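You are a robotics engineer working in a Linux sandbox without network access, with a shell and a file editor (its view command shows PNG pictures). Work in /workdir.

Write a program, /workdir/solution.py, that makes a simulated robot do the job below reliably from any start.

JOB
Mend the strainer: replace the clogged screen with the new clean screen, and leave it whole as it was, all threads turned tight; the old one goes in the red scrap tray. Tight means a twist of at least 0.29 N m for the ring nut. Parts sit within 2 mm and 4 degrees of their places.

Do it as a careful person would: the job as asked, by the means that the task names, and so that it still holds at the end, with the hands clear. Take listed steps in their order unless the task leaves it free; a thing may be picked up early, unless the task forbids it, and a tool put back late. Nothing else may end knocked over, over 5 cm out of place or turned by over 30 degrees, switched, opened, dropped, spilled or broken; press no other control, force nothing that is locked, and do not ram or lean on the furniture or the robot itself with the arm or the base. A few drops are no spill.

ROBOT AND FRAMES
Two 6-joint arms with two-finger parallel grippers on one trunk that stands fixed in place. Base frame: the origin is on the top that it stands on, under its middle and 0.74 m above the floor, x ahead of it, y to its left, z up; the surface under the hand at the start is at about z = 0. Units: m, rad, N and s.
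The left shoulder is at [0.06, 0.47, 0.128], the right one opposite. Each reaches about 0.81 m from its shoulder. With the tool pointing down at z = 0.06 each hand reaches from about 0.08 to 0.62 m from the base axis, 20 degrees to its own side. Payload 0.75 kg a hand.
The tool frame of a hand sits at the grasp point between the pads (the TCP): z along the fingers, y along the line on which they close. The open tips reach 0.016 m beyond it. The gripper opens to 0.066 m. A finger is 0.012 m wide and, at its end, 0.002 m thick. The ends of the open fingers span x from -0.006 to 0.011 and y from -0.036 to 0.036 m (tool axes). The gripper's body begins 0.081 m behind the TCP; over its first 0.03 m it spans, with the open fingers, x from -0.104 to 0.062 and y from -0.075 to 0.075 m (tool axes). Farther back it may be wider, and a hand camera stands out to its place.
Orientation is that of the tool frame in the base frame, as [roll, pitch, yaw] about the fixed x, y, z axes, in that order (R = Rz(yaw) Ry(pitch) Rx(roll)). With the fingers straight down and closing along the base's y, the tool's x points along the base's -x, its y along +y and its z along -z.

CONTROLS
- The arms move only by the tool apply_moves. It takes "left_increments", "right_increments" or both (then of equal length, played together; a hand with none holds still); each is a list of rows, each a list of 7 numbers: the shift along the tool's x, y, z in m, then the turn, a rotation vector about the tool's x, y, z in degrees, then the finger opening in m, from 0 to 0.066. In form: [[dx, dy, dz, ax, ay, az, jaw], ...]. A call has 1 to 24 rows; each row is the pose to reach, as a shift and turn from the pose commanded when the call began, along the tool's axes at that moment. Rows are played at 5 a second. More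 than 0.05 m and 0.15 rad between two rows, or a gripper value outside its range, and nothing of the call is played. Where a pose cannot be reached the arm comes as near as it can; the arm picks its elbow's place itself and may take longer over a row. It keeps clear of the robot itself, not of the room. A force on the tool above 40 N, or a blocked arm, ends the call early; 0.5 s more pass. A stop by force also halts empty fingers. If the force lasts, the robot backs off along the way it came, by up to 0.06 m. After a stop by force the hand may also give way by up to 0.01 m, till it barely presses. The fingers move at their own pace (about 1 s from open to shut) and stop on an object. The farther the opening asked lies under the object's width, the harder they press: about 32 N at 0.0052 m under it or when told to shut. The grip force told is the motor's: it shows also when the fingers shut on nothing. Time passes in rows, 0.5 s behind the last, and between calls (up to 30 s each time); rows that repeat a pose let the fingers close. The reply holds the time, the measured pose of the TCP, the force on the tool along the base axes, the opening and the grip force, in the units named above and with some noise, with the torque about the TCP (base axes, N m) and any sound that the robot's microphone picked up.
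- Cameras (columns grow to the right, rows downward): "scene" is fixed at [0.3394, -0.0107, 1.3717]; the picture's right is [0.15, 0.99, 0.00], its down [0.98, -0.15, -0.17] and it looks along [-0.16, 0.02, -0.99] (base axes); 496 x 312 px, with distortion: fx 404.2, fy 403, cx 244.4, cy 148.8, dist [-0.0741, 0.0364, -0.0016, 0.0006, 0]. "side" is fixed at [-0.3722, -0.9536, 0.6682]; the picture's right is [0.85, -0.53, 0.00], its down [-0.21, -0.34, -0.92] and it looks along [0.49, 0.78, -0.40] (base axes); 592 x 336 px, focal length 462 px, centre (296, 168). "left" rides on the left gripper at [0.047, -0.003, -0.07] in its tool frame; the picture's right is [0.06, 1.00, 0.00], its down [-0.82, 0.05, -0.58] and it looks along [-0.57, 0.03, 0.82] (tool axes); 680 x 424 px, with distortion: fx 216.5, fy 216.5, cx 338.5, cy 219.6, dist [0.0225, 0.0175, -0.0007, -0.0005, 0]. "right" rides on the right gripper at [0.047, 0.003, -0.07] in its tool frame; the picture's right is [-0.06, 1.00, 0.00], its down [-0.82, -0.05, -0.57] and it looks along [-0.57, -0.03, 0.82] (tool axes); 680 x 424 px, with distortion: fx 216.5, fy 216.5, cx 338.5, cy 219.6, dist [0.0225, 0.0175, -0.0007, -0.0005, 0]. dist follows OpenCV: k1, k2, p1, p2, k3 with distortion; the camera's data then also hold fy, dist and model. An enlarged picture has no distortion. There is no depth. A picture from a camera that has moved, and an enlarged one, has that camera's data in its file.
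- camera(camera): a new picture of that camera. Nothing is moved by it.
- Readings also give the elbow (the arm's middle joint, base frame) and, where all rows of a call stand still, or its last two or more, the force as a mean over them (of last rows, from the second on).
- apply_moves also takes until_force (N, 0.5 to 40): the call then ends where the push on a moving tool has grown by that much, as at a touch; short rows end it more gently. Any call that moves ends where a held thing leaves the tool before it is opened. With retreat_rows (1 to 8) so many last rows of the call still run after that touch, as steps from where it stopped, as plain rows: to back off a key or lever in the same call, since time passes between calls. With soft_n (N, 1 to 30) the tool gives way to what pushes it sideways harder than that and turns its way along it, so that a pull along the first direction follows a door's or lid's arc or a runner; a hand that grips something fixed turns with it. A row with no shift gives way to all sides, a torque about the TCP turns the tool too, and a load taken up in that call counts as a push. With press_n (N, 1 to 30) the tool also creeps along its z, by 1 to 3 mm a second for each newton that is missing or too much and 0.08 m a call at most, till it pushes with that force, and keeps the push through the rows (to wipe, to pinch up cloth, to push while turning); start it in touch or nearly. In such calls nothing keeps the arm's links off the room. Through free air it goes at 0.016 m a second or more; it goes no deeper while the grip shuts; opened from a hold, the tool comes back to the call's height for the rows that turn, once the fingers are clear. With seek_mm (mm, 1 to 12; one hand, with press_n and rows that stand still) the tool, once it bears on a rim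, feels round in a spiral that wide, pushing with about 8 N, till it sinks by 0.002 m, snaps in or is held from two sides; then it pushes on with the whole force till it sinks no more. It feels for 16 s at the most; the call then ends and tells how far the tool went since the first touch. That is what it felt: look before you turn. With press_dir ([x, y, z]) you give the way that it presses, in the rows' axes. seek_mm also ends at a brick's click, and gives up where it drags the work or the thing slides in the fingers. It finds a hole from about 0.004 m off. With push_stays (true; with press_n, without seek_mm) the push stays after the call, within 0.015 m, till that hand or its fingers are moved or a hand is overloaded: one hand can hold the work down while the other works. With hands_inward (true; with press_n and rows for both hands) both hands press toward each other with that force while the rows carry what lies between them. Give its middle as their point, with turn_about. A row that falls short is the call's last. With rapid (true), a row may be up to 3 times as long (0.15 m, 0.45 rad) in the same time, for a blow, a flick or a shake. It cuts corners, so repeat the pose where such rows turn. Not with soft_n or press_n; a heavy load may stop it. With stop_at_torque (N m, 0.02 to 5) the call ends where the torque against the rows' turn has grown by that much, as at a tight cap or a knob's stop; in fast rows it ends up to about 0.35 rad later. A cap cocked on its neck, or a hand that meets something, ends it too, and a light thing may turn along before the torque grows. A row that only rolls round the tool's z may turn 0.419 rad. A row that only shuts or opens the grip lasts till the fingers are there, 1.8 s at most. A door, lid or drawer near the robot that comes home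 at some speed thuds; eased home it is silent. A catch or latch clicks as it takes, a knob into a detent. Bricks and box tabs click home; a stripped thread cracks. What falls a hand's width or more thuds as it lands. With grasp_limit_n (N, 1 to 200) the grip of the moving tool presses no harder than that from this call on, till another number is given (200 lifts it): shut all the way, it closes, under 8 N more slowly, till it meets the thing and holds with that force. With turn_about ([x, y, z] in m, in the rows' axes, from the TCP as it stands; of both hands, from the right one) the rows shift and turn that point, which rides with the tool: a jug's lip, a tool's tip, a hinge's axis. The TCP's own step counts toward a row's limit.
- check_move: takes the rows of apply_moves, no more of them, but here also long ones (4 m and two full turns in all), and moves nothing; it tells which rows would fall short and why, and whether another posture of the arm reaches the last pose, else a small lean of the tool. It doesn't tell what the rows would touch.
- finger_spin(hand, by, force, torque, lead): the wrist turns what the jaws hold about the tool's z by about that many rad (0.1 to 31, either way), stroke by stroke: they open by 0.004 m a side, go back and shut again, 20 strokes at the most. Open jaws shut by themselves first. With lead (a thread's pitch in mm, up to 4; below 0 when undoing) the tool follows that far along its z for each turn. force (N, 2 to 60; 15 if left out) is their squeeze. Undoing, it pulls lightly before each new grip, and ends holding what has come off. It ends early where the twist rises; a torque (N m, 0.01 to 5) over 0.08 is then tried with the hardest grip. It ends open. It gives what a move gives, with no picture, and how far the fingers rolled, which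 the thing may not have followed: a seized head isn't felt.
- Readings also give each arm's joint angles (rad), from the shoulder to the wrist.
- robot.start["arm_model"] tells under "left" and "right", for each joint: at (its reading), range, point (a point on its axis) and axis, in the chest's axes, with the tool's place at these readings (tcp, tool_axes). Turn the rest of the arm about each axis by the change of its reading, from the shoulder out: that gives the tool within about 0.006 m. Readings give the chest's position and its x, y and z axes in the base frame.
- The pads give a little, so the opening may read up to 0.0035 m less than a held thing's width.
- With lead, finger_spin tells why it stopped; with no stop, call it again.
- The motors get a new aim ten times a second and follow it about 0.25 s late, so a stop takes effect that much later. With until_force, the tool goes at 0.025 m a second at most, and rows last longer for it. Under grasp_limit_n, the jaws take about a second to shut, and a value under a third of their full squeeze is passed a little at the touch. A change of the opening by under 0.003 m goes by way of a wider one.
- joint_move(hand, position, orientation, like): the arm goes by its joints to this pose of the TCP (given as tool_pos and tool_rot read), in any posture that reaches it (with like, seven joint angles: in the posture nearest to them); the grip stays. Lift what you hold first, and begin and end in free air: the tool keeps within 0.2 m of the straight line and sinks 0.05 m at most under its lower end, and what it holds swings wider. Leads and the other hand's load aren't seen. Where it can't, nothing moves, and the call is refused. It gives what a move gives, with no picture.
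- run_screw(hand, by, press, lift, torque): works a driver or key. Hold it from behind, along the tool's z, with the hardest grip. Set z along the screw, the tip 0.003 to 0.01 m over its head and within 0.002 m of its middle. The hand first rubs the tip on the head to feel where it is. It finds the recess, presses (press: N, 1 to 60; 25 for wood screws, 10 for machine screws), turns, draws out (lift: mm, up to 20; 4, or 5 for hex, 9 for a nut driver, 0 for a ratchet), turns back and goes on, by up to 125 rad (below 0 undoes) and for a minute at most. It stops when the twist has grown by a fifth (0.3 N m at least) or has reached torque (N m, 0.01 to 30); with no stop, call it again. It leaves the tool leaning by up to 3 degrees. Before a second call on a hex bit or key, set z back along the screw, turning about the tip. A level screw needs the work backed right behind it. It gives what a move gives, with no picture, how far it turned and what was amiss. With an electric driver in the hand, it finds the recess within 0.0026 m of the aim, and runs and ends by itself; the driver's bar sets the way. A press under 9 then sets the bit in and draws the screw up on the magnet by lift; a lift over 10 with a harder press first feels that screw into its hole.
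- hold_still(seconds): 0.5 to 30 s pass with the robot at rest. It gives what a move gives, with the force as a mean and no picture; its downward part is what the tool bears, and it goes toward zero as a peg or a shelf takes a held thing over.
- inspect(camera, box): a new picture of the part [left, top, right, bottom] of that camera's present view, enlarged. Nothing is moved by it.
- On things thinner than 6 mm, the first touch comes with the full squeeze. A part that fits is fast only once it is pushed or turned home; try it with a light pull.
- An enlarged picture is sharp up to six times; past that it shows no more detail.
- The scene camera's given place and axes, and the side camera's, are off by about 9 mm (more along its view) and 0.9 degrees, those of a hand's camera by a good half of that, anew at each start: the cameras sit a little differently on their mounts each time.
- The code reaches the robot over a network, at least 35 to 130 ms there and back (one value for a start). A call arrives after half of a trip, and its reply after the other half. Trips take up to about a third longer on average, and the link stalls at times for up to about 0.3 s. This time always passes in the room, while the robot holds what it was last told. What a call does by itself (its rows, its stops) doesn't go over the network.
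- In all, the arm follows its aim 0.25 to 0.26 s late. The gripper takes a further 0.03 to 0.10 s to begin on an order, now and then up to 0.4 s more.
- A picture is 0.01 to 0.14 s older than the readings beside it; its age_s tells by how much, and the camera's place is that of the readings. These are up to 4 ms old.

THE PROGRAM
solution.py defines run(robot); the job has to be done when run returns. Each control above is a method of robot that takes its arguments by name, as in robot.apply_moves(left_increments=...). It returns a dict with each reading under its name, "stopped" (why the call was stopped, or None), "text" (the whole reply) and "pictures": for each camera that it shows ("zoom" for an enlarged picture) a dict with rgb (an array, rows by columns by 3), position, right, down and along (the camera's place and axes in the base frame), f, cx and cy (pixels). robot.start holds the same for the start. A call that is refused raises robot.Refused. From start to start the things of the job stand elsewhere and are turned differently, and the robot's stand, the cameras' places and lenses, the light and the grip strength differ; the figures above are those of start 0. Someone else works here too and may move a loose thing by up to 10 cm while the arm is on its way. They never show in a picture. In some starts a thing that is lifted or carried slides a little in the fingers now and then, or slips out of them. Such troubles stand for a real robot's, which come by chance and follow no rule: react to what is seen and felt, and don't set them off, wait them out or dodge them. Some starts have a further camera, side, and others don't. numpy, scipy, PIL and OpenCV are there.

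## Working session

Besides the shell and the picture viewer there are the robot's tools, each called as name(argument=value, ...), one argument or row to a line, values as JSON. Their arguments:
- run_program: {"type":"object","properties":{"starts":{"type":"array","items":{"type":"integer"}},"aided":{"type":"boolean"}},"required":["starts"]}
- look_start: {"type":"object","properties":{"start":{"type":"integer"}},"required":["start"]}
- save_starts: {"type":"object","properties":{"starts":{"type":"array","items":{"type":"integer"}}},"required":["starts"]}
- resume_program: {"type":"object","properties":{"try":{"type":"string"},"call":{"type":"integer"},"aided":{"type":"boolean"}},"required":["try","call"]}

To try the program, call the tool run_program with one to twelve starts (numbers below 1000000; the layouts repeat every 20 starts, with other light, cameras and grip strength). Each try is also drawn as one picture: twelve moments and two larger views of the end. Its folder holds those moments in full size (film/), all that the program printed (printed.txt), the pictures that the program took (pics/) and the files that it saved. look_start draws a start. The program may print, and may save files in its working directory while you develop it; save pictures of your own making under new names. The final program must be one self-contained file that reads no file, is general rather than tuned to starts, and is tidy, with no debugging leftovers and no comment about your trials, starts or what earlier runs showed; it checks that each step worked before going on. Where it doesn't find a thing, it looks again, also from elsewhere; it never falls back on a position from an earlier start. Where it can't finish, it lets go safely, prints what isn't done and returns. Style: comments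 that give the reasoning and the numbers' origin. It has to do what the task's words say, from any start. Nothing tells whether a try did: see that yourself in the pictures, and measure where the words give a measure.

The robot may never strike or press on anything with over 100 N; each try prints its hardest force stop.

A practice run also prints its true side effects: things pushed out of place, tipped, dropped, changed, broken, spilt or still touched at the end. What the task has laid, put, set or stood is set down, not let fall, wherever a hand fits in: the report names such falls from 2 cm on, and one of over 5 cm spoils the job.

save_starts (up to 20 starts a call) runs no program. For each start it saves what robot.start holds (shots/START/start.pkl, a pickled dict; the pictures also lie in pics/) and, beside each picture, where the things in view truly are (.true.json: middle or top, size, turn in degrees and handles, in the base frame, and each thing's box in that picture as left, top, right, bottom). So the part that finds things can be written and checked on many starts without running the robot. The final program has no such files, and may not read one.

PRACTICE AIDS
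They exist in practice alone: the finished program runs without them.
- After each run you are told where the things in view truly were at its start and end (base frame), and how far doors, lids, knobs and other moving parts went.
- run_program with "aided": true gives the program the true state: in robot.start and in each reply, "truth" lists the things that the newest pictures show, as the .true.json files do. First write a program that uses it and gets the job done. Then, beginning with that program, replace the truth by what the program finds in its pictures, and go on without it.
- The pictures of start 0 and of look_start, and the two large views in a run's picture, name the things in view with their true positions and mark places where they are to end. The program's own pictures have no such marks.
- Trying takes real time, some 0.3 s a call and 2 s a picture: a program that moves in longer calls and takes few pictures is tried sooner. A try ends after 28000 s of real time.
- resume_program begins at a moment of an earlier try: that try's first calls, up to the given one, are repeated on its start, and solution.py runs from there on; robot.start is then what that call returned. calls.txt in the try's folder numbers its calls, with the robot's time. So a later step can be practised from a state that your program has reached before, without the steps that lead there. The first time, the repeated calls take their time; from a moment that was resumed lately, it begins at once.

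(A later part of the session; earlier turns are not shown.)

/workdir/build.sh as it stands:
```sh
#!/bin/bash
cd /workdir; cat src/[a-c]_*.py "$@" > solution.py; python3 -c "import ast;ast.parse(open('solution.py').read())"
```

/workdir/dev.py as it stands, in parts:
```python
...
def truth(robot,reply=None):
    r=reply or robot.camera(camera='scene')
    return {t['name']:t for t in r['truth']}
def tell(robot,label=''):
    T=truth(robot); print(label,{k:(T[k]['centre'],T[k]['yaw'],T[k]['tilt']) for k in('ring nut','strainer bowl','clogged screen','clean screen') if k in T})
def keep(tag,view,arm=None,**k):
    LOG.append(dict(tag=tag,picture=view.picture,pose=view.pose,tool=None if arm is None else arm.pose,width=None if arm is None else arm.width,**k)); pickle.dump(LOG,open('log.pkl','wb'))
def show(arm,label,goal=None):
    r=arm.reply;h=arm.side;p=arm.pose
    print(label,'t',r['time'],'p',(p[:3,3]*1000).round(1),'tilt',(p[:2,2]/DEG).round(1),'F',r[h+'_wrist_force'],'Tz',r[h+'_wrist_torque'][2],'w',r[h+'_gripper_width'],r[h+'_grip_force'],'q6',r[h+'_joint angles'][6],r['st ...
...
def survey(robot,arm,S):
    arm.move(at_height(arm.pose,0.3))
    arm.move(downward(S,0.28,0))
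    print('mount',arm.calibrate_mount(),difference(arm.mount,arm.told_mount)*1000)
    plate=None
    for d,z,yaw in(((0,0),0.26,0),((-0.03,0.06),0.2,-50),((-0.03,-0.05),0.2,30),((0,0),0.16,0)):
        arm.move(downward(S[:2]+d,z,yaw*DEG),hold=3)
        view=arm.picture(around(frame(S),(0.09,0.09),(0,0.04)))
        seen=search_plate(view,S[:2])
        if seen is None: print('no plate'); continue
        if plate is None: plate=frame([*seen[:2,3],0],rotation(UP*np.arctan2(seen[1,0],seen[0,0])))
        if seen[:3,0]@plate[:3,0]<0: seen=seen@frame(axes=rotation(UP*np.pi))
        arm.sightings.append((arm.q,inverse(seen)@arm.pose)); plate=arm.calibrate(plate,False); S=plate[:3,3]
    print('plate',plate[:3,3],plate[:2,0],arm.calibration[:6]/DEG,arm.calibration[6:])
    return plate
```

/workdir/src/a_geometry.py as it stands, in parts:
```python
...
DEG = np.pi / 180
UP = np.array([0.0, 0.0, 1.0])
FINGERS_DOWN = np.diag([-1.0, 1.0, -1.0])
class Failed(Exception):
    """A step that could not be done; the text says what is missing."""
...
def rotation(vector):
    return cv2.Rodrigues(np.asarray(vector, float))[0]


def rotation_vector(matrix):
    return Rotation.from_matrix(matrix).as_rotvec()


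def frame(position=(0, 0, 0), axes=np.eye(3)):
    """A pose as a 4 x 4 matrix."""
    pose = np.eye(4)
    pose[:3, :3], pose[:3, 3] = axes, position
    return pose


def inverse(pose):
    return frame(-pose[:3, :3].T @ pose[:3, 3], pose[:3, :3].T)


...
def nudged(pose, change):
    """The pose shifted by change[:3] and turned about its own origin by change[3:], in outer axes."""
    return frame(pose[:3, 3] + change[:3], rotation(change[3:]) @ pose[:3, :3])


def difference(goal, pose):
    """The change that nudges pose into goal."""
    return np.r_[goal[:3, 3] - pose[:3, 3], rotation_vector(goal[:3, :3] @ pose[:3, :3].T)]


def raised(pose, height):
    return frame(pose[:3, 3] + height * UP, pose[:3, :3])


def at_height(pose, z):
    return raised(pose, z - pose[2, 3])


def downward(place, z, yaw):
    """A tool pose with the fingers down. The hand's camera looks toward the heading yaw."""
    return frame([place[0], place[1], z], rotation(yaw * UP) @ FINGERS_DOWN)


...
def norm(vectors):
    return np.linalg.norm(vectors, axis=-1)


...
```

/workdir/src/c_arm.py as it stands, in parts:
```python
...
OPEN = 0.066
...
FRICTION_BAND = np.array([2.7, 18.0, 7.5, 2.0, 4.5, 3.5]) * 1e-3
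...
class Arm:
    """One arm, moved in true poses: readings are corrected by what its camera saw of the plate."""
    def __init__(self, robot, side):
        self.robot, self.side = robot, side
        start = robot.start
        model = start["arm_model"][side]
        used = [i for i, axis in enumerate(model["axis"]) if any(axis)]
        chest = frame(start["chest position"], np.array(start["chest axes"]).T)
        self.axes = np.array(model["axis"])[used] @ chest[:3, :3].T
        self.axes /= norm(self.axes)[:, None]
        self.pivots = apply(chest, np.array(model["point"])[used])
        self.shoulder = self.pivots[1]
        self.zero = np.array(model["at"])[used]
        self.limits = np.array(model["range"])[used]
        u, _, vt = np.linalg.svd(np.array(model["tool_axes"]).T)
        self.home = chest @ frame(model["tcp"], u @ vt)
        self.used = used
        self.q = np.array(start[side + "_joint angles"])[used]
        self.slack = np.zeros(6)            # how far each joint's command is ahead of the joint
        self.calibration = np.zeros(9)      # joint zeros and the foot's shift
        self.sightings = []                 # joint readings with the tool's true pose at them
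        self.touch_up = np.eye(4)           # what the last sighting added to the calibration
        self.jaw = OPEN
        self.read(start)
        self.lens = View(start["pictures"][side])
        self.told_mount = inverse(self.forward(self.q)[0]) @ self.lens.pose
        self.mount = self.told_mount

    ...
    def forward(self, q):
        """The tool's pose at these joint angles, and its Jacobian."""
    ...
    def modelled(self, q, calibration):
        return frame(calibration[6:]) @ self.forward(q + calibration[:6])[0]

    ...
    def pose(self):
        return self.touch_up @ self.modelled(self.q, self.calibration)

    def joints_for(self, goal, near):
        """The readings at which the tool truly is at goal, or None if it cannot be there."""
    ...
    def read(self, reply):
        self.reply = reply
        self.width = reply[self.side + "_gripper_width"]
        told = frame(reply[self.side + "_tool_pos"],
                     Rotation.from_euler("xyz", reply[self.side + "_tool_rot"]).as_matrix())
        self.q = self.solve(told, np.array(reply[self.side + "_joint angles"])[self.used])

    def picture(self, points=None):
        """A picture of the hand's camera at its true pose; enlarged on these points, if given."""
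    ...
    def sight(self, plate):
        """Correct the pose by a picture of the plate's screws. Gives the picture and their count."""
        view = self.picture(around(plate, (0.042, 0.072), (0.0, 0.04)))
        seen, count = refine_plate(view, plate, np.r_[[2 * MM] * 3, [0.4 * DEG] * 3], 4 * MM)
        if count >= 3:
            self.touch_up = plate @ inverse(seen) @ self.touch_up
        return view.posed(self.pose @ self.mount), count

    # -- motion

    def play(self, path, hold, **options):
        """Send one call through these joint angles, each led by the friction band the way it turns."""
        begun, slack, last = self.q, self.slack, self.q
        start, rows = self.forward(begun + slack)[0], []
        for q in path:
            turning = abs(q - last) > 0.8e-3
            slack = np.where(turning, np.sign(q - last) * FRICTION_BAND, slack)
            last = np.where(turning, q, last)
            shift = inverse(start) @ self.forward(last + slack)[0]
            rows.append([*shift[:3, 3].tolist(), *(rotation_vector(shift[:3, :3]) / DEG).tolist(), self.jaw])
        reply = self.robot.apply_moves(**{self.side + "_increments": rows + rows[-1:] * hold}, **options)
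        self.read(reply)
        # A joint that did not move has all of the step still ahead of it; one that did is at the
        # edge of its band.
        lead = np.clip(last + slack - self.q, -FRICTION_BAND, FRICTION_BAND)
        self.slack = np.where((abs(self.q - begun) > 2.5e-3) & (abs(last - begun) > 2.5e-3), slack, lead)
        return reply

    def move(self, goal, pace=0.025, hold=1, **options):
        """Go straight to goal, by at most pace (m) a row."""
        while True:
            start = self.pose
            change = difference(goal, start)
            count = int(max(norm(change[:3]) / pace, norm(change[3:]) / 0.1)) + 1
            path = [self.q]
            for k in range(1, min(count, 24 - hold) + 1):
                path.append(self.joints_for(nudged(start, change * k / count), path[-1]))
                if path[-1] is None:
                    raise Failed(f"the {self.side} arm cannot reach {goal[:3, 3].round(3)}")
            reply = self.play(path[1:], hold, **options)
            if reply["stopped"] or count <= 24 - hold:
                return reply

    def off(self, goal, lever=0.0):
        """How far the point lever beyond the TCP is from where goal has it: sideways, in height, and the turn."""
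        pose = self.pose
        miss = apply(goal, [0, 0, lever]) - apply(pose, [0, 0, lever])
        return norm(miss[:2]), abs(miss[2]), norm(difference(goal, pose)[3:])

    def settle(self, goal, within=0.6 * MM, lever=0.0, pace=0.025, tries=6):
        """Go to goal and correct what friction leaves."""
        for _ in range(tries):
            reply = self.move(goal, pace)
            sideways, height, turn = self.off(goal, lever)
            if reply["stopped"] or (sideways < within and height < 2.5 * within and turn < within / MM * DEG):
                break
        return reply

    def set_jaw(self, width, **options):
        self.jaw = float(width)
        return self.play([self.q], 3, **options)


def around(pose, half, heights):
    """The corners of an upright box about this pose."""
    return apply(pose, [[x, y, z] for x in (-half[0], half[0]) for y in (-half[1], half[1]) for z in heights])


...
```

View /workdir/v/m.png

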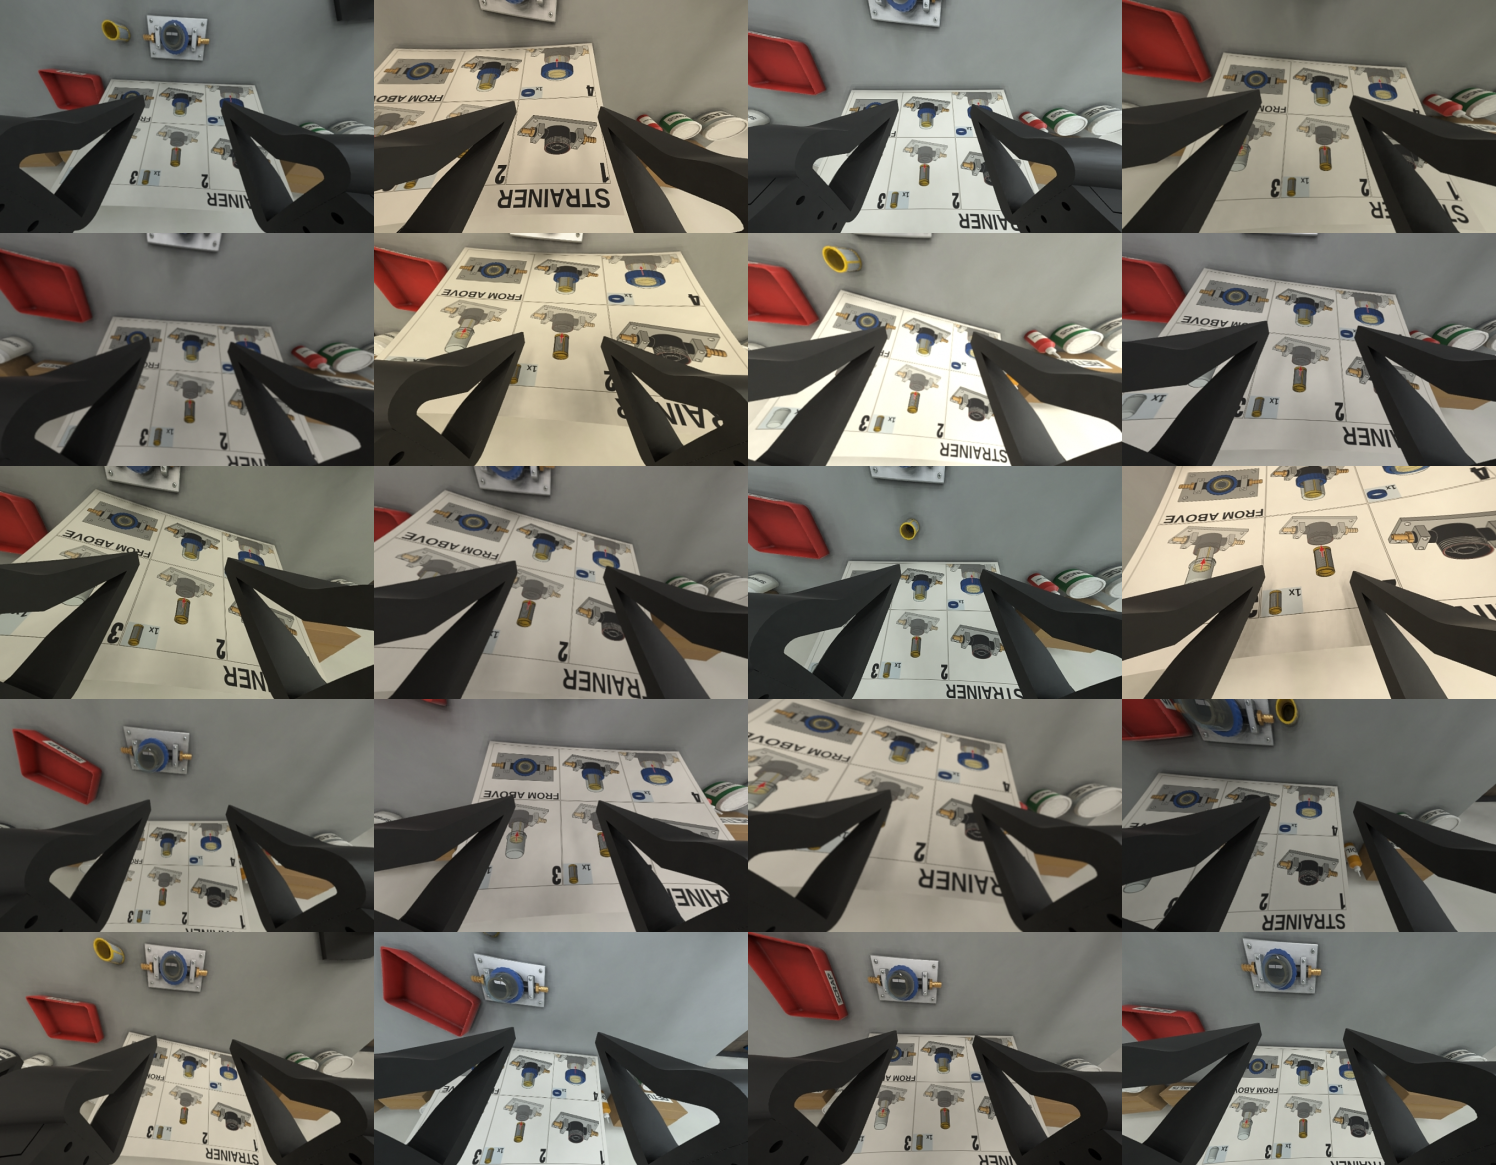

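```bash
cd /workdir && python3 - <<'E'
import re
s=open('src/c_arm.py').read()
a=s.index('    # -- motion'); b=s.index('    def off(self')
s=s[:a]+'''    # -- motion

    def play(self, path, hold, blind=False, **options):
        """Send one call through these joint angles, each led by the friction band the way it turns.

        Rows count from the last command, which no reading tells. In free air it is taken to lie by
        the joints, which corrects the sag. In touch that would add up to ever more force, so a blind
        call counts from where the last one aimed.
        """
        last, slack = (self.aim, self.lead) if blind else (self.q, self.slack)
        begun, start, rows = self.q, self.forward(last + slack)[0], []
        for q in path:
            turning = abs(q - last) > 0.8e-3
            slack = np.where(turning, np.sign(q - last) * FRICTION_BAND, slack)
            last = np.where(turning, q, last)
            shift = inverse(start) @ self.forward(last + slack)[0]
            rows.append([*shift[:3, 3].tolist(), *(rotation_vector(shift[:3, :3]) / DEG).tolist(), self.jaw])
        reply = self.robot.apply_moves(**{self.side + "_increments": rows + rows[-1:] * hold}, **options)
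        self.read(reply)
        # A joint that did not move has all of the step still ahead of it; one that did is at the
        # edge of its band.
        ahead = np.clip(last + slack - self.q, -FRICTION_BAND, FRICTION_BAND)
        self.slack = np.where((abs(self.q - begun) > 2.5e-3) & (abs(last - begun) > 2.5e-3), slack, ahead)
        self.aim, self.lead = (self.q, self.slack) if reply["stopped"] else (last, slack)
        return reply

    @property
    def aimed(self):
        return self.touch_up @ self.modelled(self.aim, self.calibration)

    def move(self, goal, pace=0.025, turn_pace=0.1, hold=1, blind=False, **options):
        """Go straight to goal, by at most pace (m) and turn_pace (rad) a row."""
        while True:
            start, path = (self.aimed, [self.aim]) if blind else (self.pose, [self.q])
            change = difference(goal, start)
            count = int(max(norm(change[:3]) / pace, norm(change[3:]) / turn_pace)) + 1
            for k in range(1, min(count, 24 - hold) + 1):
                path.append(self.joints_for(nudged(start, change * k / count), path[-1]))
                if path[-1] is None:
                    raise Failed(f"the {self.side} arm cannot reach {goal[:3, 3].round(3)}")
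            reply = self.play(path[1:], hold, blind, **options)
            if reply["stopped"] or count <= 24 - hold:
                return reply

    def relax(self):
        """Take back whatever the command lies beyond the thing that the hand touches."""
        self.play([self.aim + (self.q - self.aim) * k / 3 for k in (1, 2, 3)], 1, blind=True)

'''+s[b:]
s=s.replace("        return self.play([self.q], 3, **options)","        return self.play([self.aim], 3, blind=True, **options)")
s=s.replace("        self.read(start)\n","        self.read(start)\n        self.aim, self.lead = self.q, self.slack    # where the last call aimed, and its slack\n")
open('src/c_arm.py','w').write(s)
E
cat > e6.py <<'E'
def yaw_of(p): return np.arctan2(-p[1,0],-p[0,0])
def snap(robot,arm,tag,P=None,rad=0.06,**k):
    v=arm.picture(around(frame(P if P is not None else arm.pose[:3,3]),(rad,rad),(-rad,rad))); keep(tag,v,arm,**k)
def run(robot):
    arm=Arm(robot,'left'); S0=np.array(truth(robot,robot.start)['ring nut']['centre'])*[1,1,0]
    plate=survey(robot,arm,S0); S=plate[:3,3]; Y0=-200*DEG;Y1=-45*DEG
    R=Arm(robot,'right'); R.move(at_height(R.pose,0.3)); R.move(downward(S0[:2]+[0,-0.27],0.3,60*DEG))
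    g=frame([S0[0]-0.02,S0[1]-0.2,0.1],rotation(UP*90*DEG)@rotation([0,-35*DEG,0])@FINGERS_DOWN)
    R.move(g); 
    arm.move(downward(S,0.16,-110*DEG))
    for z in(0.13,0.08,0.054):
        g=downward(S,z,Y0); arm.settle(g,pace=0.01,tries=3); v,n=arm.sight(plate); show(arm,'sighted %d'%n,g); keep('approach',v,arm,plate=plate)
    snap(robot,R,'obs',S0+[0,0,0.06])
    for k in range(9):
        arm.settle(downward(S,z,Y0),tries=3); arm.set_jaw(0.0); 
        arm.move(downward(S,arm.aimed[2,3]+0.0013,Y1),blind=True); show(arm,'turned'); z=arm.pose[2,3]
        arm.move(raised(arm.aimed,0.008),pace=0.002,blind=True); up=arm.pose[2,3]-z; show(arm,'pull %.1f'%(up*1000)); tell(robot)
        if up>0.004: break
        arm.relax(); arm.set_jaw(OPEN); show(arm,'open'); arm.move(downward(S,z,Y0))
    snap(robot,R,'obs',S0+[0,0,0.06])
    arm.move(raised(arm.aimed,-0.012),pace=0.002,blind=True); show(arm,'back'); tell(robot); arm.relax(); arm.set_jaw(OPEN); tell(robot)
    snap(robot,R,'obs',S0+[0,0,0.06])
    arm.settle(downward(S,0.085,Y1),tries=3); v,n=arm.sight(plate); keep('prebowl',v,arm,plate=plate); arm.settle(downward(S,0.085,Y1),tries=3); arm.set_jaw(0.0); show(arm,'bowl'); snap(robot,arm,'bowl')
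    for z in(0.1,0.13,0.165):
        arm.move(downward(S,z,Y1),pace=0.004); show(arm,'lift'); tell(robot); snap(robot,R,'obs',S0+[0,0,z-0.03]); snap(robot,arm,'bowl')
    P=S[:2]+[-0.02,0.14]
    arm.move(downward(P,0.165,Y1)); arm.settle(downward(P,0.07,Y1),tries=3); snap(robot,arm,'bowl')
    for z in(0.055,0.05,0.045,0.04,0.035):
        arm.move(downward(P,z,Y1),pace=0.002,blind=True); show(arm,'down %.3f'%z)
    tell(robot); arm.relax(); arm.set_jaw(OPEN); tell(robot); snap(robot,arm,'parked'); arm.move(downward(P,0.12,Y1));snap(robot,arm,'parked',[*P,0.03]); arm.move(downward(S,0.14,Y1))
    snap(robot,R,'obs',S0+[0,0,0.06]); v,n=arm.sight(plate); keep('old',v,arm,plate=plate)
    arm.settle(downward(S,0.085,Y1),tries=3); v,n=arm.sight(plate); keep('old',v,arm,plate=plate); arm.settle(downward(S,0.085,Y1),tries=3); arm.set_jaw(0.0); show(arm,'screen')
    arm.move(downward(S,0.13,Y1),pace=0.004); show(arm,'lift'); tell(robot); snap(robot,arm,'old held'); snap(robot,R,'obs',S0+[0,0,0.06]);snap(robot,R,'obs',S0+[0,0,0.04],0.03)
    arm.move(downward(S[:2]+[0,0.06],0.13,Y1)); snap(robot,arm,'head',S+[0,0,0.04],0.035)
E
./build.sh dev.py e6.py
```

```text
(no output)
```

run_program(
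  starts=[10],
  aided=true,
)

```text
start 10: the program crashed; ended at 17 s after 11 calls; force stops 0; side effects: none; picture: runs/008_start10/film.png
truly, at the start (base frame, m): clean screen middle [0.322, 0.081, 0.028], turned -107.0 degrees; strainer bowl middle [0.2, 0.08, 0.071], turned -90.0 degrees; ring nut middle [0.2, 0.08, 0.046], turned -90.0 degrees; clogged screen middle [0.2, 0.08, 0.066], turned -90.0 degrees; red scrap tray top [0.35, -0.21, 0.004], turned -93.0 degrees; leaflet middle [0.505, 0.11, 0.133], turned -87.0 degrees; scrap tray middle [0.35, -0.21, 0.018], turned -93.0 degrees; descaler tub middle [0.585, -0.165, 0.048], turned -99.0 degrees; sealant bottle middle [0.445, 0.44, 0.051], turned -77.0 degrees; spring tub middle [0.51, -0.37, 0.03], turned -106.0 degrees; gaskets carton middle [0.605, -0.29, 0.025], turned -93.0 degrees; oil bottle middle [0.57, 0.395, 0.061], turned -79.0 degrees
truly, at the end (base frame, m): clean screen middle [0.322, 0.081, 0.028], turned -107.0 degrees; strainer bowl middle [0.2, 0.08, 0.071], turned -90.0 degrees; ring nut middle [0.2, 0.08, 0.046], turned -90.0 degrees; clogged screen middle [0.2, 0.08, 0.066], turned -90.0 degrees; red scrap tray top [0.35, -0.21, 0.004], turned -93.0 degrees; scrap tray middle [0.35, -0.21, 0.018], turned -93.0 degrees; leaflet middle [0.505, 0.11, 0.133], turned -87.0 degrees; descaler tub middle [0.585, -0.165, 0.048], turned -99.0 degrees; spring tub middle [0.51, -0.37, 0.03], turned -106.0 degrees; gaskets carton middle [0.605, -0.29, 0.025], turned -93.0 degrees
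mount True [ 2.8661 -5.5354 -0.9067  7.9458 -3.4381  1.0999]
plate [0.2091 0.078  0.    ] [-0.9999 -0.0124] [-0.      0.2327 -0.5931  0.0795 -1.5721  0.1802] [-0.      0.     -0.0042]
Traceback (most recent call last):
  File "solution.py", line 544, in run
    R=Arm(robot,'right'); R.move(at_height(R.pose,0.3)); R.move(downward(S0[:2]+[0,-0.27],0.3,60*DEG))
                          ~~~~~~^^^^^^^^^^^^^^^^^^^^^^^
  File "solution.py", line 463, in move
    raise Failed(f"the {self.side} arm cannot reach {goal[:3, 3].round(3)}")
<run_path>.Failed: the right arm cannot reach [ 0.345 -0.081  0.3  ]
```

```bash
cd /workdir && python3 - <<'E'
import pickle,numpy as np
np.set_printoptions(precision=3,suppress=True,linewidth=200)
exec(open('solution.py').read())
class R: pass
r=R(); r.start=pickle.load(open('shots/10/start.pkl','rb'))
for side in('left','right'):
    a=Arm(r,side); print(a.q,'\n',a.limits.T,'\n',a.pivots,'\n',a.axes,a.zero,'\n',a.home)
print(r.start['arm_model']['left'].keys(), r.start.keys())
a=Arm(r,'left')
for tilt in (0,15,30,45):
  row=[]
  for z in (0.02,0.05,0.1,0.15,0.2,0.25,0.3,0.35):
    best=0;q=a.q
    for rr in np.arange(0.3,0.85,0.005):
        g=frame([0.06,0.47-rr,z],rotation(UP*-np.pi/2)@rotation([0,-tilt*DEG,0])@FINGERS_DOWN)
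        n=a.joints_for(g,q)
        if n is None: 
            if best: break
            continue
        q=n;best=rr
    row.append(best)
  print(tilt,np.array(row))
E
```

```text
[0.8849 0.1972 1.2418 0.0006 1.7141 0.8838] 
 [[-3.0543 -1.8151  0.0349 -3.0543 -1.8326 -3.0543]
 [ 3.0543  1.2217  3.1067  3.0543  2.1991  3.0543]] 
 [[0.0601 0.47   0.0802]
 [0.0601 0.47   0.1282]
 [0.1343 0.3793 0.4107]
 [0.2597 0.2257 0.4372]
 [0.3224 0.149  0.4504]
 [0.3217 0.1499 0.3456]] 
 [[ 0.      0.     -1.    ]
 [ 0.7742  0.6329  0.    ]
 [ 0.7742  0.6329  0.    ]
 [-0.6274  0.7675 -0.132 ]
 [ 0.7742  0.6329  0.    ]
 [ 0.007  -0.0086  0.9999]] [0.8852 0.1972 1.2411 0.     1.7143 0.8847] 
 [[-1.     -0.     -0.0062  0.3211]
 [-0.0001  1.      0.0086  0.1507]
 [ 0.0062  0.0086 -0.9999  0.2506]
 [ 0.      0.      0.      1.    ]]
[0.9381 0.5089 0.7676 0.0005 1.8812 0.9355] 
 [[-3.0543 -1.8151  0.0349 -3.0543 -1.8326 -3.0543]
 [ 3.0543  1.2217  3.1067  3.0543  2.1991  3.0543]] 
 [[ 0.0599 -0.47    0.0802]
 [ 0.0599 -0.47    0.1282]
 [ 0.177  -0.3103  0.3613]
 [ 0.2903 -0.1561  0.4194]
 [ 0.3469 -0.0789  0.4485]
 [ 0.3459 -0.0802  0.3437]] 
 [[ 0.      0.      1.    ]
 [-0.8063  0.5916  0.    ]
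 [-0.8063  0.5916  0.    ]
 [ 0.566   0.7715  0.2904]
 [-0.8064  0.5914  0.0003]
 [-0.0094 -0.0123 -0.9999]] [0.9381 0.5082 0.7679 0.0003 1.8809 0.9352] 
 [[-1.     -0.002  -0.0086  0.3451]
 [-0.0019  0.9999 -0.0123 -0.0814]
 [ 0.0086 -0.0122 -0.9999  0.2487]
 [ 0.      0.      0.      1.    ]]
dict_keys(['at', 'range', 'point', 'axis', 'slides', 'tcp', 'tool_axes']) dict_keys(['stopped', 'text', 'time', 'left_tool_pos', 'left_tool_rot', 'left_wrist_force', 'left_wrist_torque', 'left_gripper_width', 'left_grip_force', 'left_joint angles', 'left_elbow', 'right_tool_pos', 'right_tool_rot', 'right_wrist_force', 'right_wrist_torque', 'right_gripper_width', 'right_grip_force', 'right_joint angles', 'right_elbow', 'chest position', 'chest axes', 'pictures', 'arm_model'])
0 [0.595 0.59  0.58  0.56  0.54  0.51  0.475 0.415]
15 [0.65  0.645 0.63  0.615 0.595 0.565 0.535 0.49 ]
30 [0.695 0.695 0.685 0.67  0.65  0.625 0.595 0.555]
45 [0.735 0.74  0.735 0.72  0.705 0.685 0.655 0.625]
```

```bash
cd /workdir && python3 - <<'E'
import pickle,cv2,numpy as np
ims=[]
for s in range(20):
    st=pickle.load(open(f'shots/{s}/start.pkl','rb'))
    ims.append(cv2.resize(st['pictures']['scene']['rgb'],None,fx=0.8,fy=0.8,interpolation=cv2.INTER_AREA))
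M=np.vstack([np.hstack(ims[i*4:i*4+4]) for i in range(5)])
cv2.imwrite('v/m.png',M[...,::-1])
E
```

```text
(no output)
```

View /workdir/v/m.png

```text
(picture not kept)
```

```bash
cd /workdir && sed -i "s/R=Arm(robot,'right'); R.move(at_height(R.pose,0.3)); R.move(downward(S0\[:2\]+\[0,-0.27\],0.3,60\*DEG))/R=Arm(robot,'right'); R.move(downward(S0[:2]+[0,-0.27],0.3,60*DEG))/" e6.py && sed -i "s/    arm.move(at_height(arm.pose,0.3))\n//" dev.py && python3 - <<'E'
s=open('dev.py').read()
s=s.replace("    arm.move(at_height(arm.pose,0.3))\n","")
open('dev.py','w').write(s)
E
grep -n "R=Arm" e6.py; ./build.sh dev.py e6.py
```

```text
7:    R=Arm(robot,'right'); R.move(downward(S0[:2]+[0,-0.27],0.3,60*DEG))
```

run_program(
  starts=[2],
  aided=true,
)

```text
start 2: the program ran to its end; ended at 288 s after 179 calls; force stops 0; side effects: st clogged is still touched; picture: runs/009_start2/film.png
truly, at the start (base frame, m): clean screen middle [0.103, 0.044, 0.028], turned -46.0 degrees; strainer bowl middle [0.2, 0.08, 0.071], turned -90.0 degrees; ring nut middle [0.2, 0.08, 0.046], turned -90.0 degrees; clogged screen middle [0.2, 0.08, 0.066], turned -90.0 degrees; red scrap tray top [0.35, -0.21, 0.004], turned -93.0 degrees; leaflet middle [0.476, 0.137, 0.133], turned -86.0 degrees; scrap tray middle [0.35, -0.21, 0.018], turned -93.0 degrees; descaler tub middle [0.585, -0.165, 0.048], turned -99.0 degrees; spring tub middle [0.51, -0.37, 0.03], turned -106.0 degrees; sealant bottle middle [0.445, 0.44, 0.051], turned -77.0 degrees; gaskets carton middle [0.605, -0.29, 0.025], turned -93.0 degrees; oil bottle middle [0.57, 0.395, 0.061], turned -79.0 degrees; washer tub middle [0.495, -0.46, 0.022], turned -109.0 degrees
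truly, at the end (base frame, m): clean screen middle [0.103, 0.044, 0.028], turned -46.0 degrees; strainer bowl middle [0.18, 0.213, 0.029], turned -88.0 degrees; ring nut middle [0.18, 0.214, 0.009], turned 71.0 degrees; clogged screen middle [0.2, 0.137, 0.112], turned -90.0 degrees; red scrap tray top [0.35, -0.21, 0.004], turned -93.0 degrees; scrap tray middle [0.35, -0.21, 0.018], turned -93.0 degrees; leaflet middle [0.476, 0.137, 0.133], turned -86.0 degrees; sealant bottle middle [0.445, 0.44, 0.051], turned -77.0 degrees; descaler tub middle [0.585, -0.165, 0.048], turned -99.0 degrees; spring tub middle [0.51, -0.37, 0.03], turned -106.0 degrees
[0.2, 0.08, 0.071], -89.0, 0), 'clogged screen': ([0.2, 0.08, 0.066], -90.0, 0), 'clean screen': ([0.103, 0.044, 0.028], -46.0, 0)}
bowl t 242.9 p [200.3  76.7  84.9] tilt [-0. -0.] F [-4.7, 13.1, -0.6] Tz 0.02 w 0.0429 29.3 q6 0.417  
lift t 244.7 p [201.2  77.2  99.7] tilt [ 0.  -0.1] F [0.1, -0.2, -9.4] Tz -0.06 w 0.0429 28.4 q6 0.419  
 {'ring nut': ([0.2, 0.08, 0.061], 72.0, 0), 'strainer bowl': ([0.201, 0.08, 0.086], -89.0, 0), 'clogged screen': ([0.2, 0.08, 0.066], -90.0, 0), 'clean screen': ([0.103, 0.044, 0.028], -46.0, 0)}
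lift t 247.7 p [200.7  77.7 129.5] tilt [ 0.3 -0. ] F [0.4, -0.2, -8.8] Tz -0.07 w 0.0429 28.6 q6 0.433  
 {'ring nut': ([0.2, 0.08, 0.091], 72.0, 0), 'strainer bowl': ([0.2, 0.081, 0.116], -89.0, 0), 'clogged screen': ([0.2, 0.08, 0.066], -90.0, 0), 'clean screen': ([0.103, 0.044, 0.028], -46.0, 0)}
lift t 250.8 p [199.7  77.6 163.4] tilt [ 0.3 -0.1] F [1.9, 0.0, -8.4] Tz -0.02 w 0.0429 28.6 q6 0.428  
 {'ring nut': ([0.198, 0.08, 0.125], 72.0, 0), 'strainer bowl': ([0.199, 0.08, 0.15], -89.0, 0), 'clogged screen': ([0.2, 0.08, 0.066], -90.0, 0), 'clean screen': ([0.103, 0.044, 0.028], -46.0, 0)}
down 0.055 t 259.9 p [179.  214.6  52.8] tilt [-0.   0.2] F [-0.1, -1.0, 6.5] Tz 0.03 w 0.0429 29.4 q6 0.339  
down 0.050 t 261.3 p [178.7 215.4  47.2] tilt [-0.1  0.3] F [1.0, -2.3, 6.2] Tz 0.0 w 0.0429 29.4 q6 0.339  
down 0.045 t 262.8 p [178.5 215.6  43.1] tilt [-0.1  0.1] F [1.3, -2.2, 10.3] Tz 0.0 w 0.0429 29.1 q6 0.339  
down 0.040 t 264.2 p [179.1 214.   42.8] tilt [ 0.2 -0.5] F [-0.5, 1.2, 24.5] Tz 0.07 w 0.0429 29.0 q6 0.34  
down 0.035 t 265.6 p [179.9 212.6  41.3] tilt [ 0.5 -1. ] F [-1.8, 4.1, 28.4] Tz 0.09 w 0.0429 29.0 q6 0.34  
 {'ring nut': ([0.179, 0.217, 0.009], 72.0, 0), 'strainer bowl': ([0.18, 0.216, 0.029], -88.0, 0), 'clogged screen': ([0.2, 0.08, 0.066], -90.0, 0), 'clean screen': ([0.103, 0.044, 0.028], -46.0, 0)}
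 {'ring nut': ([0.18, 0.214, 0.009], 71.0, 0), 'strainer bowl': ([0.18, 0.213, 0.029], -88.0, 0), 'clogged screen': ([0.2, 0.08, 0.066], -90.0, 0), 'clean screen': ([0.103, 0.044, 0.028], -46.0, 0)}
screen t 282.3 p [198.5  77.9  84.4] tilt [0.  0.1] F [1.3, -1.0, 6.5] Tz 0.02 w 0.0302 29.1 q6 0.428  
lift t 285.6 p [197.7  78.3 128.3] tilt [0.1 0.2] F [0.7, -0.4, -8.4] Tz -0.1 w 0.0302 29.1 q6 0.431  
 {'ring nut': ([0.18, 0.214, 0.009], 71.0, 0), 'strainer bowl': ([0.18, 0.213, 0.029], -88.0, 0), 'clogged screen': ([0.199, 0.08, 0.11], -90.0, 0), 'clean screen': ([0.103, 0.044, 0.028], -46.0, 0)}
```

```bash
cd /workdir && sed -e "s/, 'clogged screen.*//" -e "s/tilt/T/" runs/009_start2/printed.txt | cut -c1-170 | head -48; python3 - <<'E'
import pickle,cv2,numpy as np
L=pickle.load(open('runs/009_start2/log.pkl','rb'))
print([(i,e['tag'],e['picture']['rgb'].shape[:2]) for i,e in enumerate(L)])
E
cat > lm.py <<'E'
import pickle,cv2,numpy as np,sys
# lm.py RUN COLS SCALE idx/tags...
L=pickle.load(open(f'runs/{sys.argv[1]}/log.pkl','rb')); cols=int(sys.argv[2]); sc=float(sys.argv[3]); ims=[]
for a in sys.argv[4:]:
    for i,e in enumerate(L):
        if a==str(i) or a==e['tag']:
            im=cv2.resize(np.ascontiguousarray(e['picture']['rgb']),(int(680*sc),int(424*sc)),interpolation=cv2.INTER_AREA)
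            cv2.putText(im,f"{i} {e['tag']}",(4,14),0,0.5,(255,255,0),1); ims.append(im)
while len(ims)%cols: ims.append(0*ims[0])
cv2.imwrite('v/m.png',np.vstack([np.hstack(ims[i:i+cols]) for i in range(0,len(ims),cols)])[...,::-1])
E
python3 lm.py 009_start2 3 0.8 obs
```

```text
mount True [  9.845   -2.2169 -12.7446  -6.8178  -2.6427  -0.5142]
plate [0.1991 0.0764 0.    ] [-1.  0.] [-0.0001  0.2709  0.1557  1.5313 -0.5194  1.039 ] [ 0.     0.    -0.003]
sighted 8 t 33.9 p [199.   75.8 129.6] T [0.1 0.2] F [0.9, 0.1, 3.7] Tz 0.0 w 0.0659 0.1 q6 -2.276  [0.1 0.7 0.4]
sighted 8 t 38.1 p [197.9  76.5  80.6] T [-0.2  0.1] F [-6.0, 14.8, -2.8] Tz -0.07 w 0.0659 0.2 q6 -2.285  [ 1.2 -0.  -0.6]
sighted 6 t 41.8 p [197.2  78.1  54.7] T [-0.1  0.2] F [-3.1, 14.2, -1.2] Tz -0.05 w 0.0659 0.1 q6 -2.281  [ 1.9 -1.7 -0.7]
turned t 54.4 p [200.5  75.2  55.9] T [0.3 0.2] F [5.5, -10.0, -11.1] Tz -0.12 w 0.0582 28.3 q6 0.414  
pull 0.6 t 56.3 p [200.5  75.7  56.5] T [0.  0.4] F [0.5, -0.2, -22.9] Tz -0.09 w 0.0582 29.4 q6 0.417  
 {'ring nut': ([0.2, 0.08, 0.047], 64.0, 0), 'strainer bowl': ([0.2, 0.08, 0.071], -90.0, 0)
open t 59.5 p [201.7  75.3  55.9] T [-0.   0.4] F [-5.0, 12.1, 1.2] Tz 0.01 w 0.066 0.1 q6 0.41  
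turned t 77.7 p [201.4  74.6  56.2] T [ 0.4 -0.2] F [2.8, -5.1, -9.5] Tz -0.03 w 0.0577 28.6 q6 0.419  
pull -0.0 t 79.4 p [201.5  74.7  56.2] T [ 0.5 -0.2] F [0.4, 2.8, -29.7] Tz -0.05 w 0.0577 29.1 q6 0.422  
 {'ring nut': ([0.2, 0.08, 0.049], -141.0, 0), 'strainer bowl': ([0.2, 0.08, 0.071], -90.0, 0)
open t 83.5 p [201.4  74.6  56. ] T [ 0.3 -0. ] F [-0.7, 1.2, -0.8] Tz -0.02 w 0.0659 0.0 q6 0.421  
turned t 103.0 p [201.4  74.3  55.1] T [ 0.3 -0.2] F [5.4, -10.9, -13.1] Tz -0.06 w 0.0571 28.2 q6 0.428  
pull 0.5 t 104.9 p [201.3  74.6  55.6] T [ 0.4 -0.1] F [1.9, -5.6, -27.9] Tz -0.07 w 0.0571 29.0 q6 0.433  
 {'ring nut': ([0.2, 0.08, 0.05], 13.0, 0), 'strainer bowl': ([0.2, 0.08, 0.071], -90.0, 0)
open t 108.5 p [201.4  74.4  55.9] T [ 0.3 -0. ] F [-2.2, 6.0, -1.3] Tz -0.02 w 0.0661 0.0 q6 0.435  
turned t 128.1 p [202.4  73.8  54.6] T [ 0.5 -0.2] F [6.9, -14.3, -13.9] Tz -0.17 w 0.0572 28.8 q6 0.414  
pull 0.1 t 129.8 p [202.4  73.9  54.7] T [ 0.3 -0.2] F [4.2, -5.5, -28.3] Tz -0.15 w 0.0571 28.6 q6 0.415  
 {'ring nut': ([0.2, 0.08, 0.051], 168.0, 0), 'strainer bowl': ([0.2, 0.08, 0.071], -90.0, 0)
open t 133.0 p [202.5  74.6  50.9] T [0.1 0.3] F [-2.2, 3.5, 3.6] Tz 0.04 w 0.066 0.0 q6 0.412  
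turned t 152.4 p [200.9  75.2  55.1] T [ 0.3 -0.3] F [1.3, -1.7, -15.2] Tz -0.12 w 0.0576 27.4 q6 0.419  
pull 0.8 t 154.1 p [200.6  75.4  55.8] T [ 0.3 -0.2] F [1.1, -1.8, -24.8] Tz -0.16 w 0.0576 27.8 q6 0.426  
 {'ring nut': ([0.2, 0.08, 0.052], -37.0, 0), 'strainer bowl': ([0.2, 0.08, 0.071], -90.0, 0)
open t 158.5 p [200.5  75.3  56. ] T [ 0.2 -0.1] F [-1.1, 0.3, -1.3] Tz 0.01 w 0.0659 0.1 q6 0.428  
turned t 178.0 p [200.4  75.4  56. ] T [ 0.  -0.5] F [-2.5, 4.0, -13.7] Tz -0.12 w 0.0574 28.3 q6 0.41  
pull 0.9 t 179.9 p [200.5  76.1  56.9] T [ 0.  -0.3] F [0.3, -1.7, -25.6] Tz -0.11 w 0.0574 27.6 q6 0.41  
 {'ring nut': ([0.2, 0.08, 0.054], 120.0, 0), 'strainer bowl': ([0.2, 0.08, 0.071], -90.0, 0)
open t 183.1 p [201.6  76.8  55.3] T [-0.1 -0.2] F [0.5, -3.4, 4.2] Tz 0.0 w 0.0663 0.0 q6 0.401  
turned t 202.6 p [201.   75.2  56.9] T [ 0.5 -0.3] F [1.8, -1.3, -6.4] Tz -0.09 w 0.058 28.8 q6 0.422  
pull 1.4 t 204.5 p [200.7  75.5  58.3] T [0.3 0. ] F [0.9, -1.1, -22.0] Tz -0.1 w 0.0577 28.1 q6 0.422  
 {'ring nut': ([0.2, 0.08, 0.055], -84.0, 0), 'strainer bowl': ([0.2, 0.08, 0.071], -90.0, 0)
open t 207.7 p [200.3  75.6  56. ] T [ 0.3 -0. ] F [-0.5, 4.1, 3.3] Tz -0.04 w 0.0658 0.0 q6 0.428  
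turned t 226.8 p [199.5  74.7  60.8] T [ 0.1 -0.4] F [1.8, -2.5, -7.9] Tz -0.08 w 0.0582 28.5 q6 0.422  
pull 4.2 t 228.6 p [199.   75.9  65. ] T [-0.1  0.1] F [-0.1, -0.9, -9.2] Tz -0.05 w 0.0582 28.7 q6 0.422  
 {'ring nut': ([0.198, 0.081, 0.064], 70.0, 1), 'strainer bowl': ([0.199, 0.081, 0.072], -90.0, 2)
back t 230.9 p [200.3  75.2  56.5] T [ 0.3 -0.4] F [-1.6, 8.6, 8.0] Tz -0.04 w 0.058 29.3 q6 0.426  
 {'ring nut': ([0.2, 0.08, 0.055], 72.0, 0), 'strainer bowl': ([0.2, 0.08, 0.071], -89.0, 0)
 {'ring nut': ([0.2, 0.08, 0.055], 72.0, 0), 'strainer bowl': ([0.2, 0.08, 0.071], -89.0, 0)
bowl t 242.9 p [200.3  76.7  84.9] T [-0. -0.] F [-4.7, 13.1, -0.6] Tz 0.02 w 0.0429 29.3 q6 0.417  
lift t 244.7 p [201.2  77.2  99.7] T [ 0.  -0.1] F [0.1, -0.2, -9.4] Tz -0.06 w 0.0429 28.4 q6 0.419  
 {'ring nut': ([0.2, 0.08, 0.061], 72.0, 0), 'strainer bowl': ([0.201, 0.08, 0.086], -89.0, 0)
lift t 247.7 p [200.7  77.7 129.5] T [ 0.3 -0. ] F [0.4, -0.2, -8.8] Tz -0.07 w 0.0429 28.6 q6 0.433  
 {'ring nut': ([0.2, 0.08, 0.091], 72.0, 0), 'strainer bowl': ([0.2, 0.081, 0.116], -89.0, 0)
lift t 250.8 p [199.7  77.6 163.4] T [ 0.3 -0.1] F [1.9, 0.0, -8.4] Tz -0.02 w 0.0429 28.6 q6 0.428  
 {'ring nut': ([0.198, 0.08, 0.125], 72.0, 0), 'strainer bowl': ([0.199, 0.08, 0.15], -89.0, 0)
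down 0.055 t 259.9 p [179.  214.6  52.8] T [-0.   0.2] F [-0.1, -1.0, 6.5] Tz 0.03 w 0.0429 29.4 q6 0.339  
down 0.050 t 261.3 p [178.7 215.4  47.2] T [-0.1  0.3] F [1.0, -2.3, 6.2] Tz 0.0 w 0.0429 29.4 q6 0.339  
[(0, 'approach', (423, 680)), (1, 'approach', (423, 680)), (2, 'approach', (423, 680)), (3, 'obs', (423, 680)), (4, 'obs', (423, 680)), (5, 'obs', (423, 680)), (6, 'prebowl', (423, 680)), (7, 'bowl', (423, 680)), (8, 'obs', (423, 680)), (9, 'bowl', (423, 680)), (10, 'obs', (423, 680)), (11, 'bowl', (423, 680)), (12, 'obs', (423, 680)), (13, 'bowl', (423, 680)), (14, 'bowl', (423, 680)), (15, 'parked', (423, 680)), (16, 'parked', (423, 680)), (17, 'obs', (423, 680)), (18, 'old', (423, 680)), (19, 'old', (423, 680)), (20, 'old held', (423, 680)), (21, 'obs', (423, 680)), (22, 'obs', (423, 680)), (23, 'head', (423, 680))]
```

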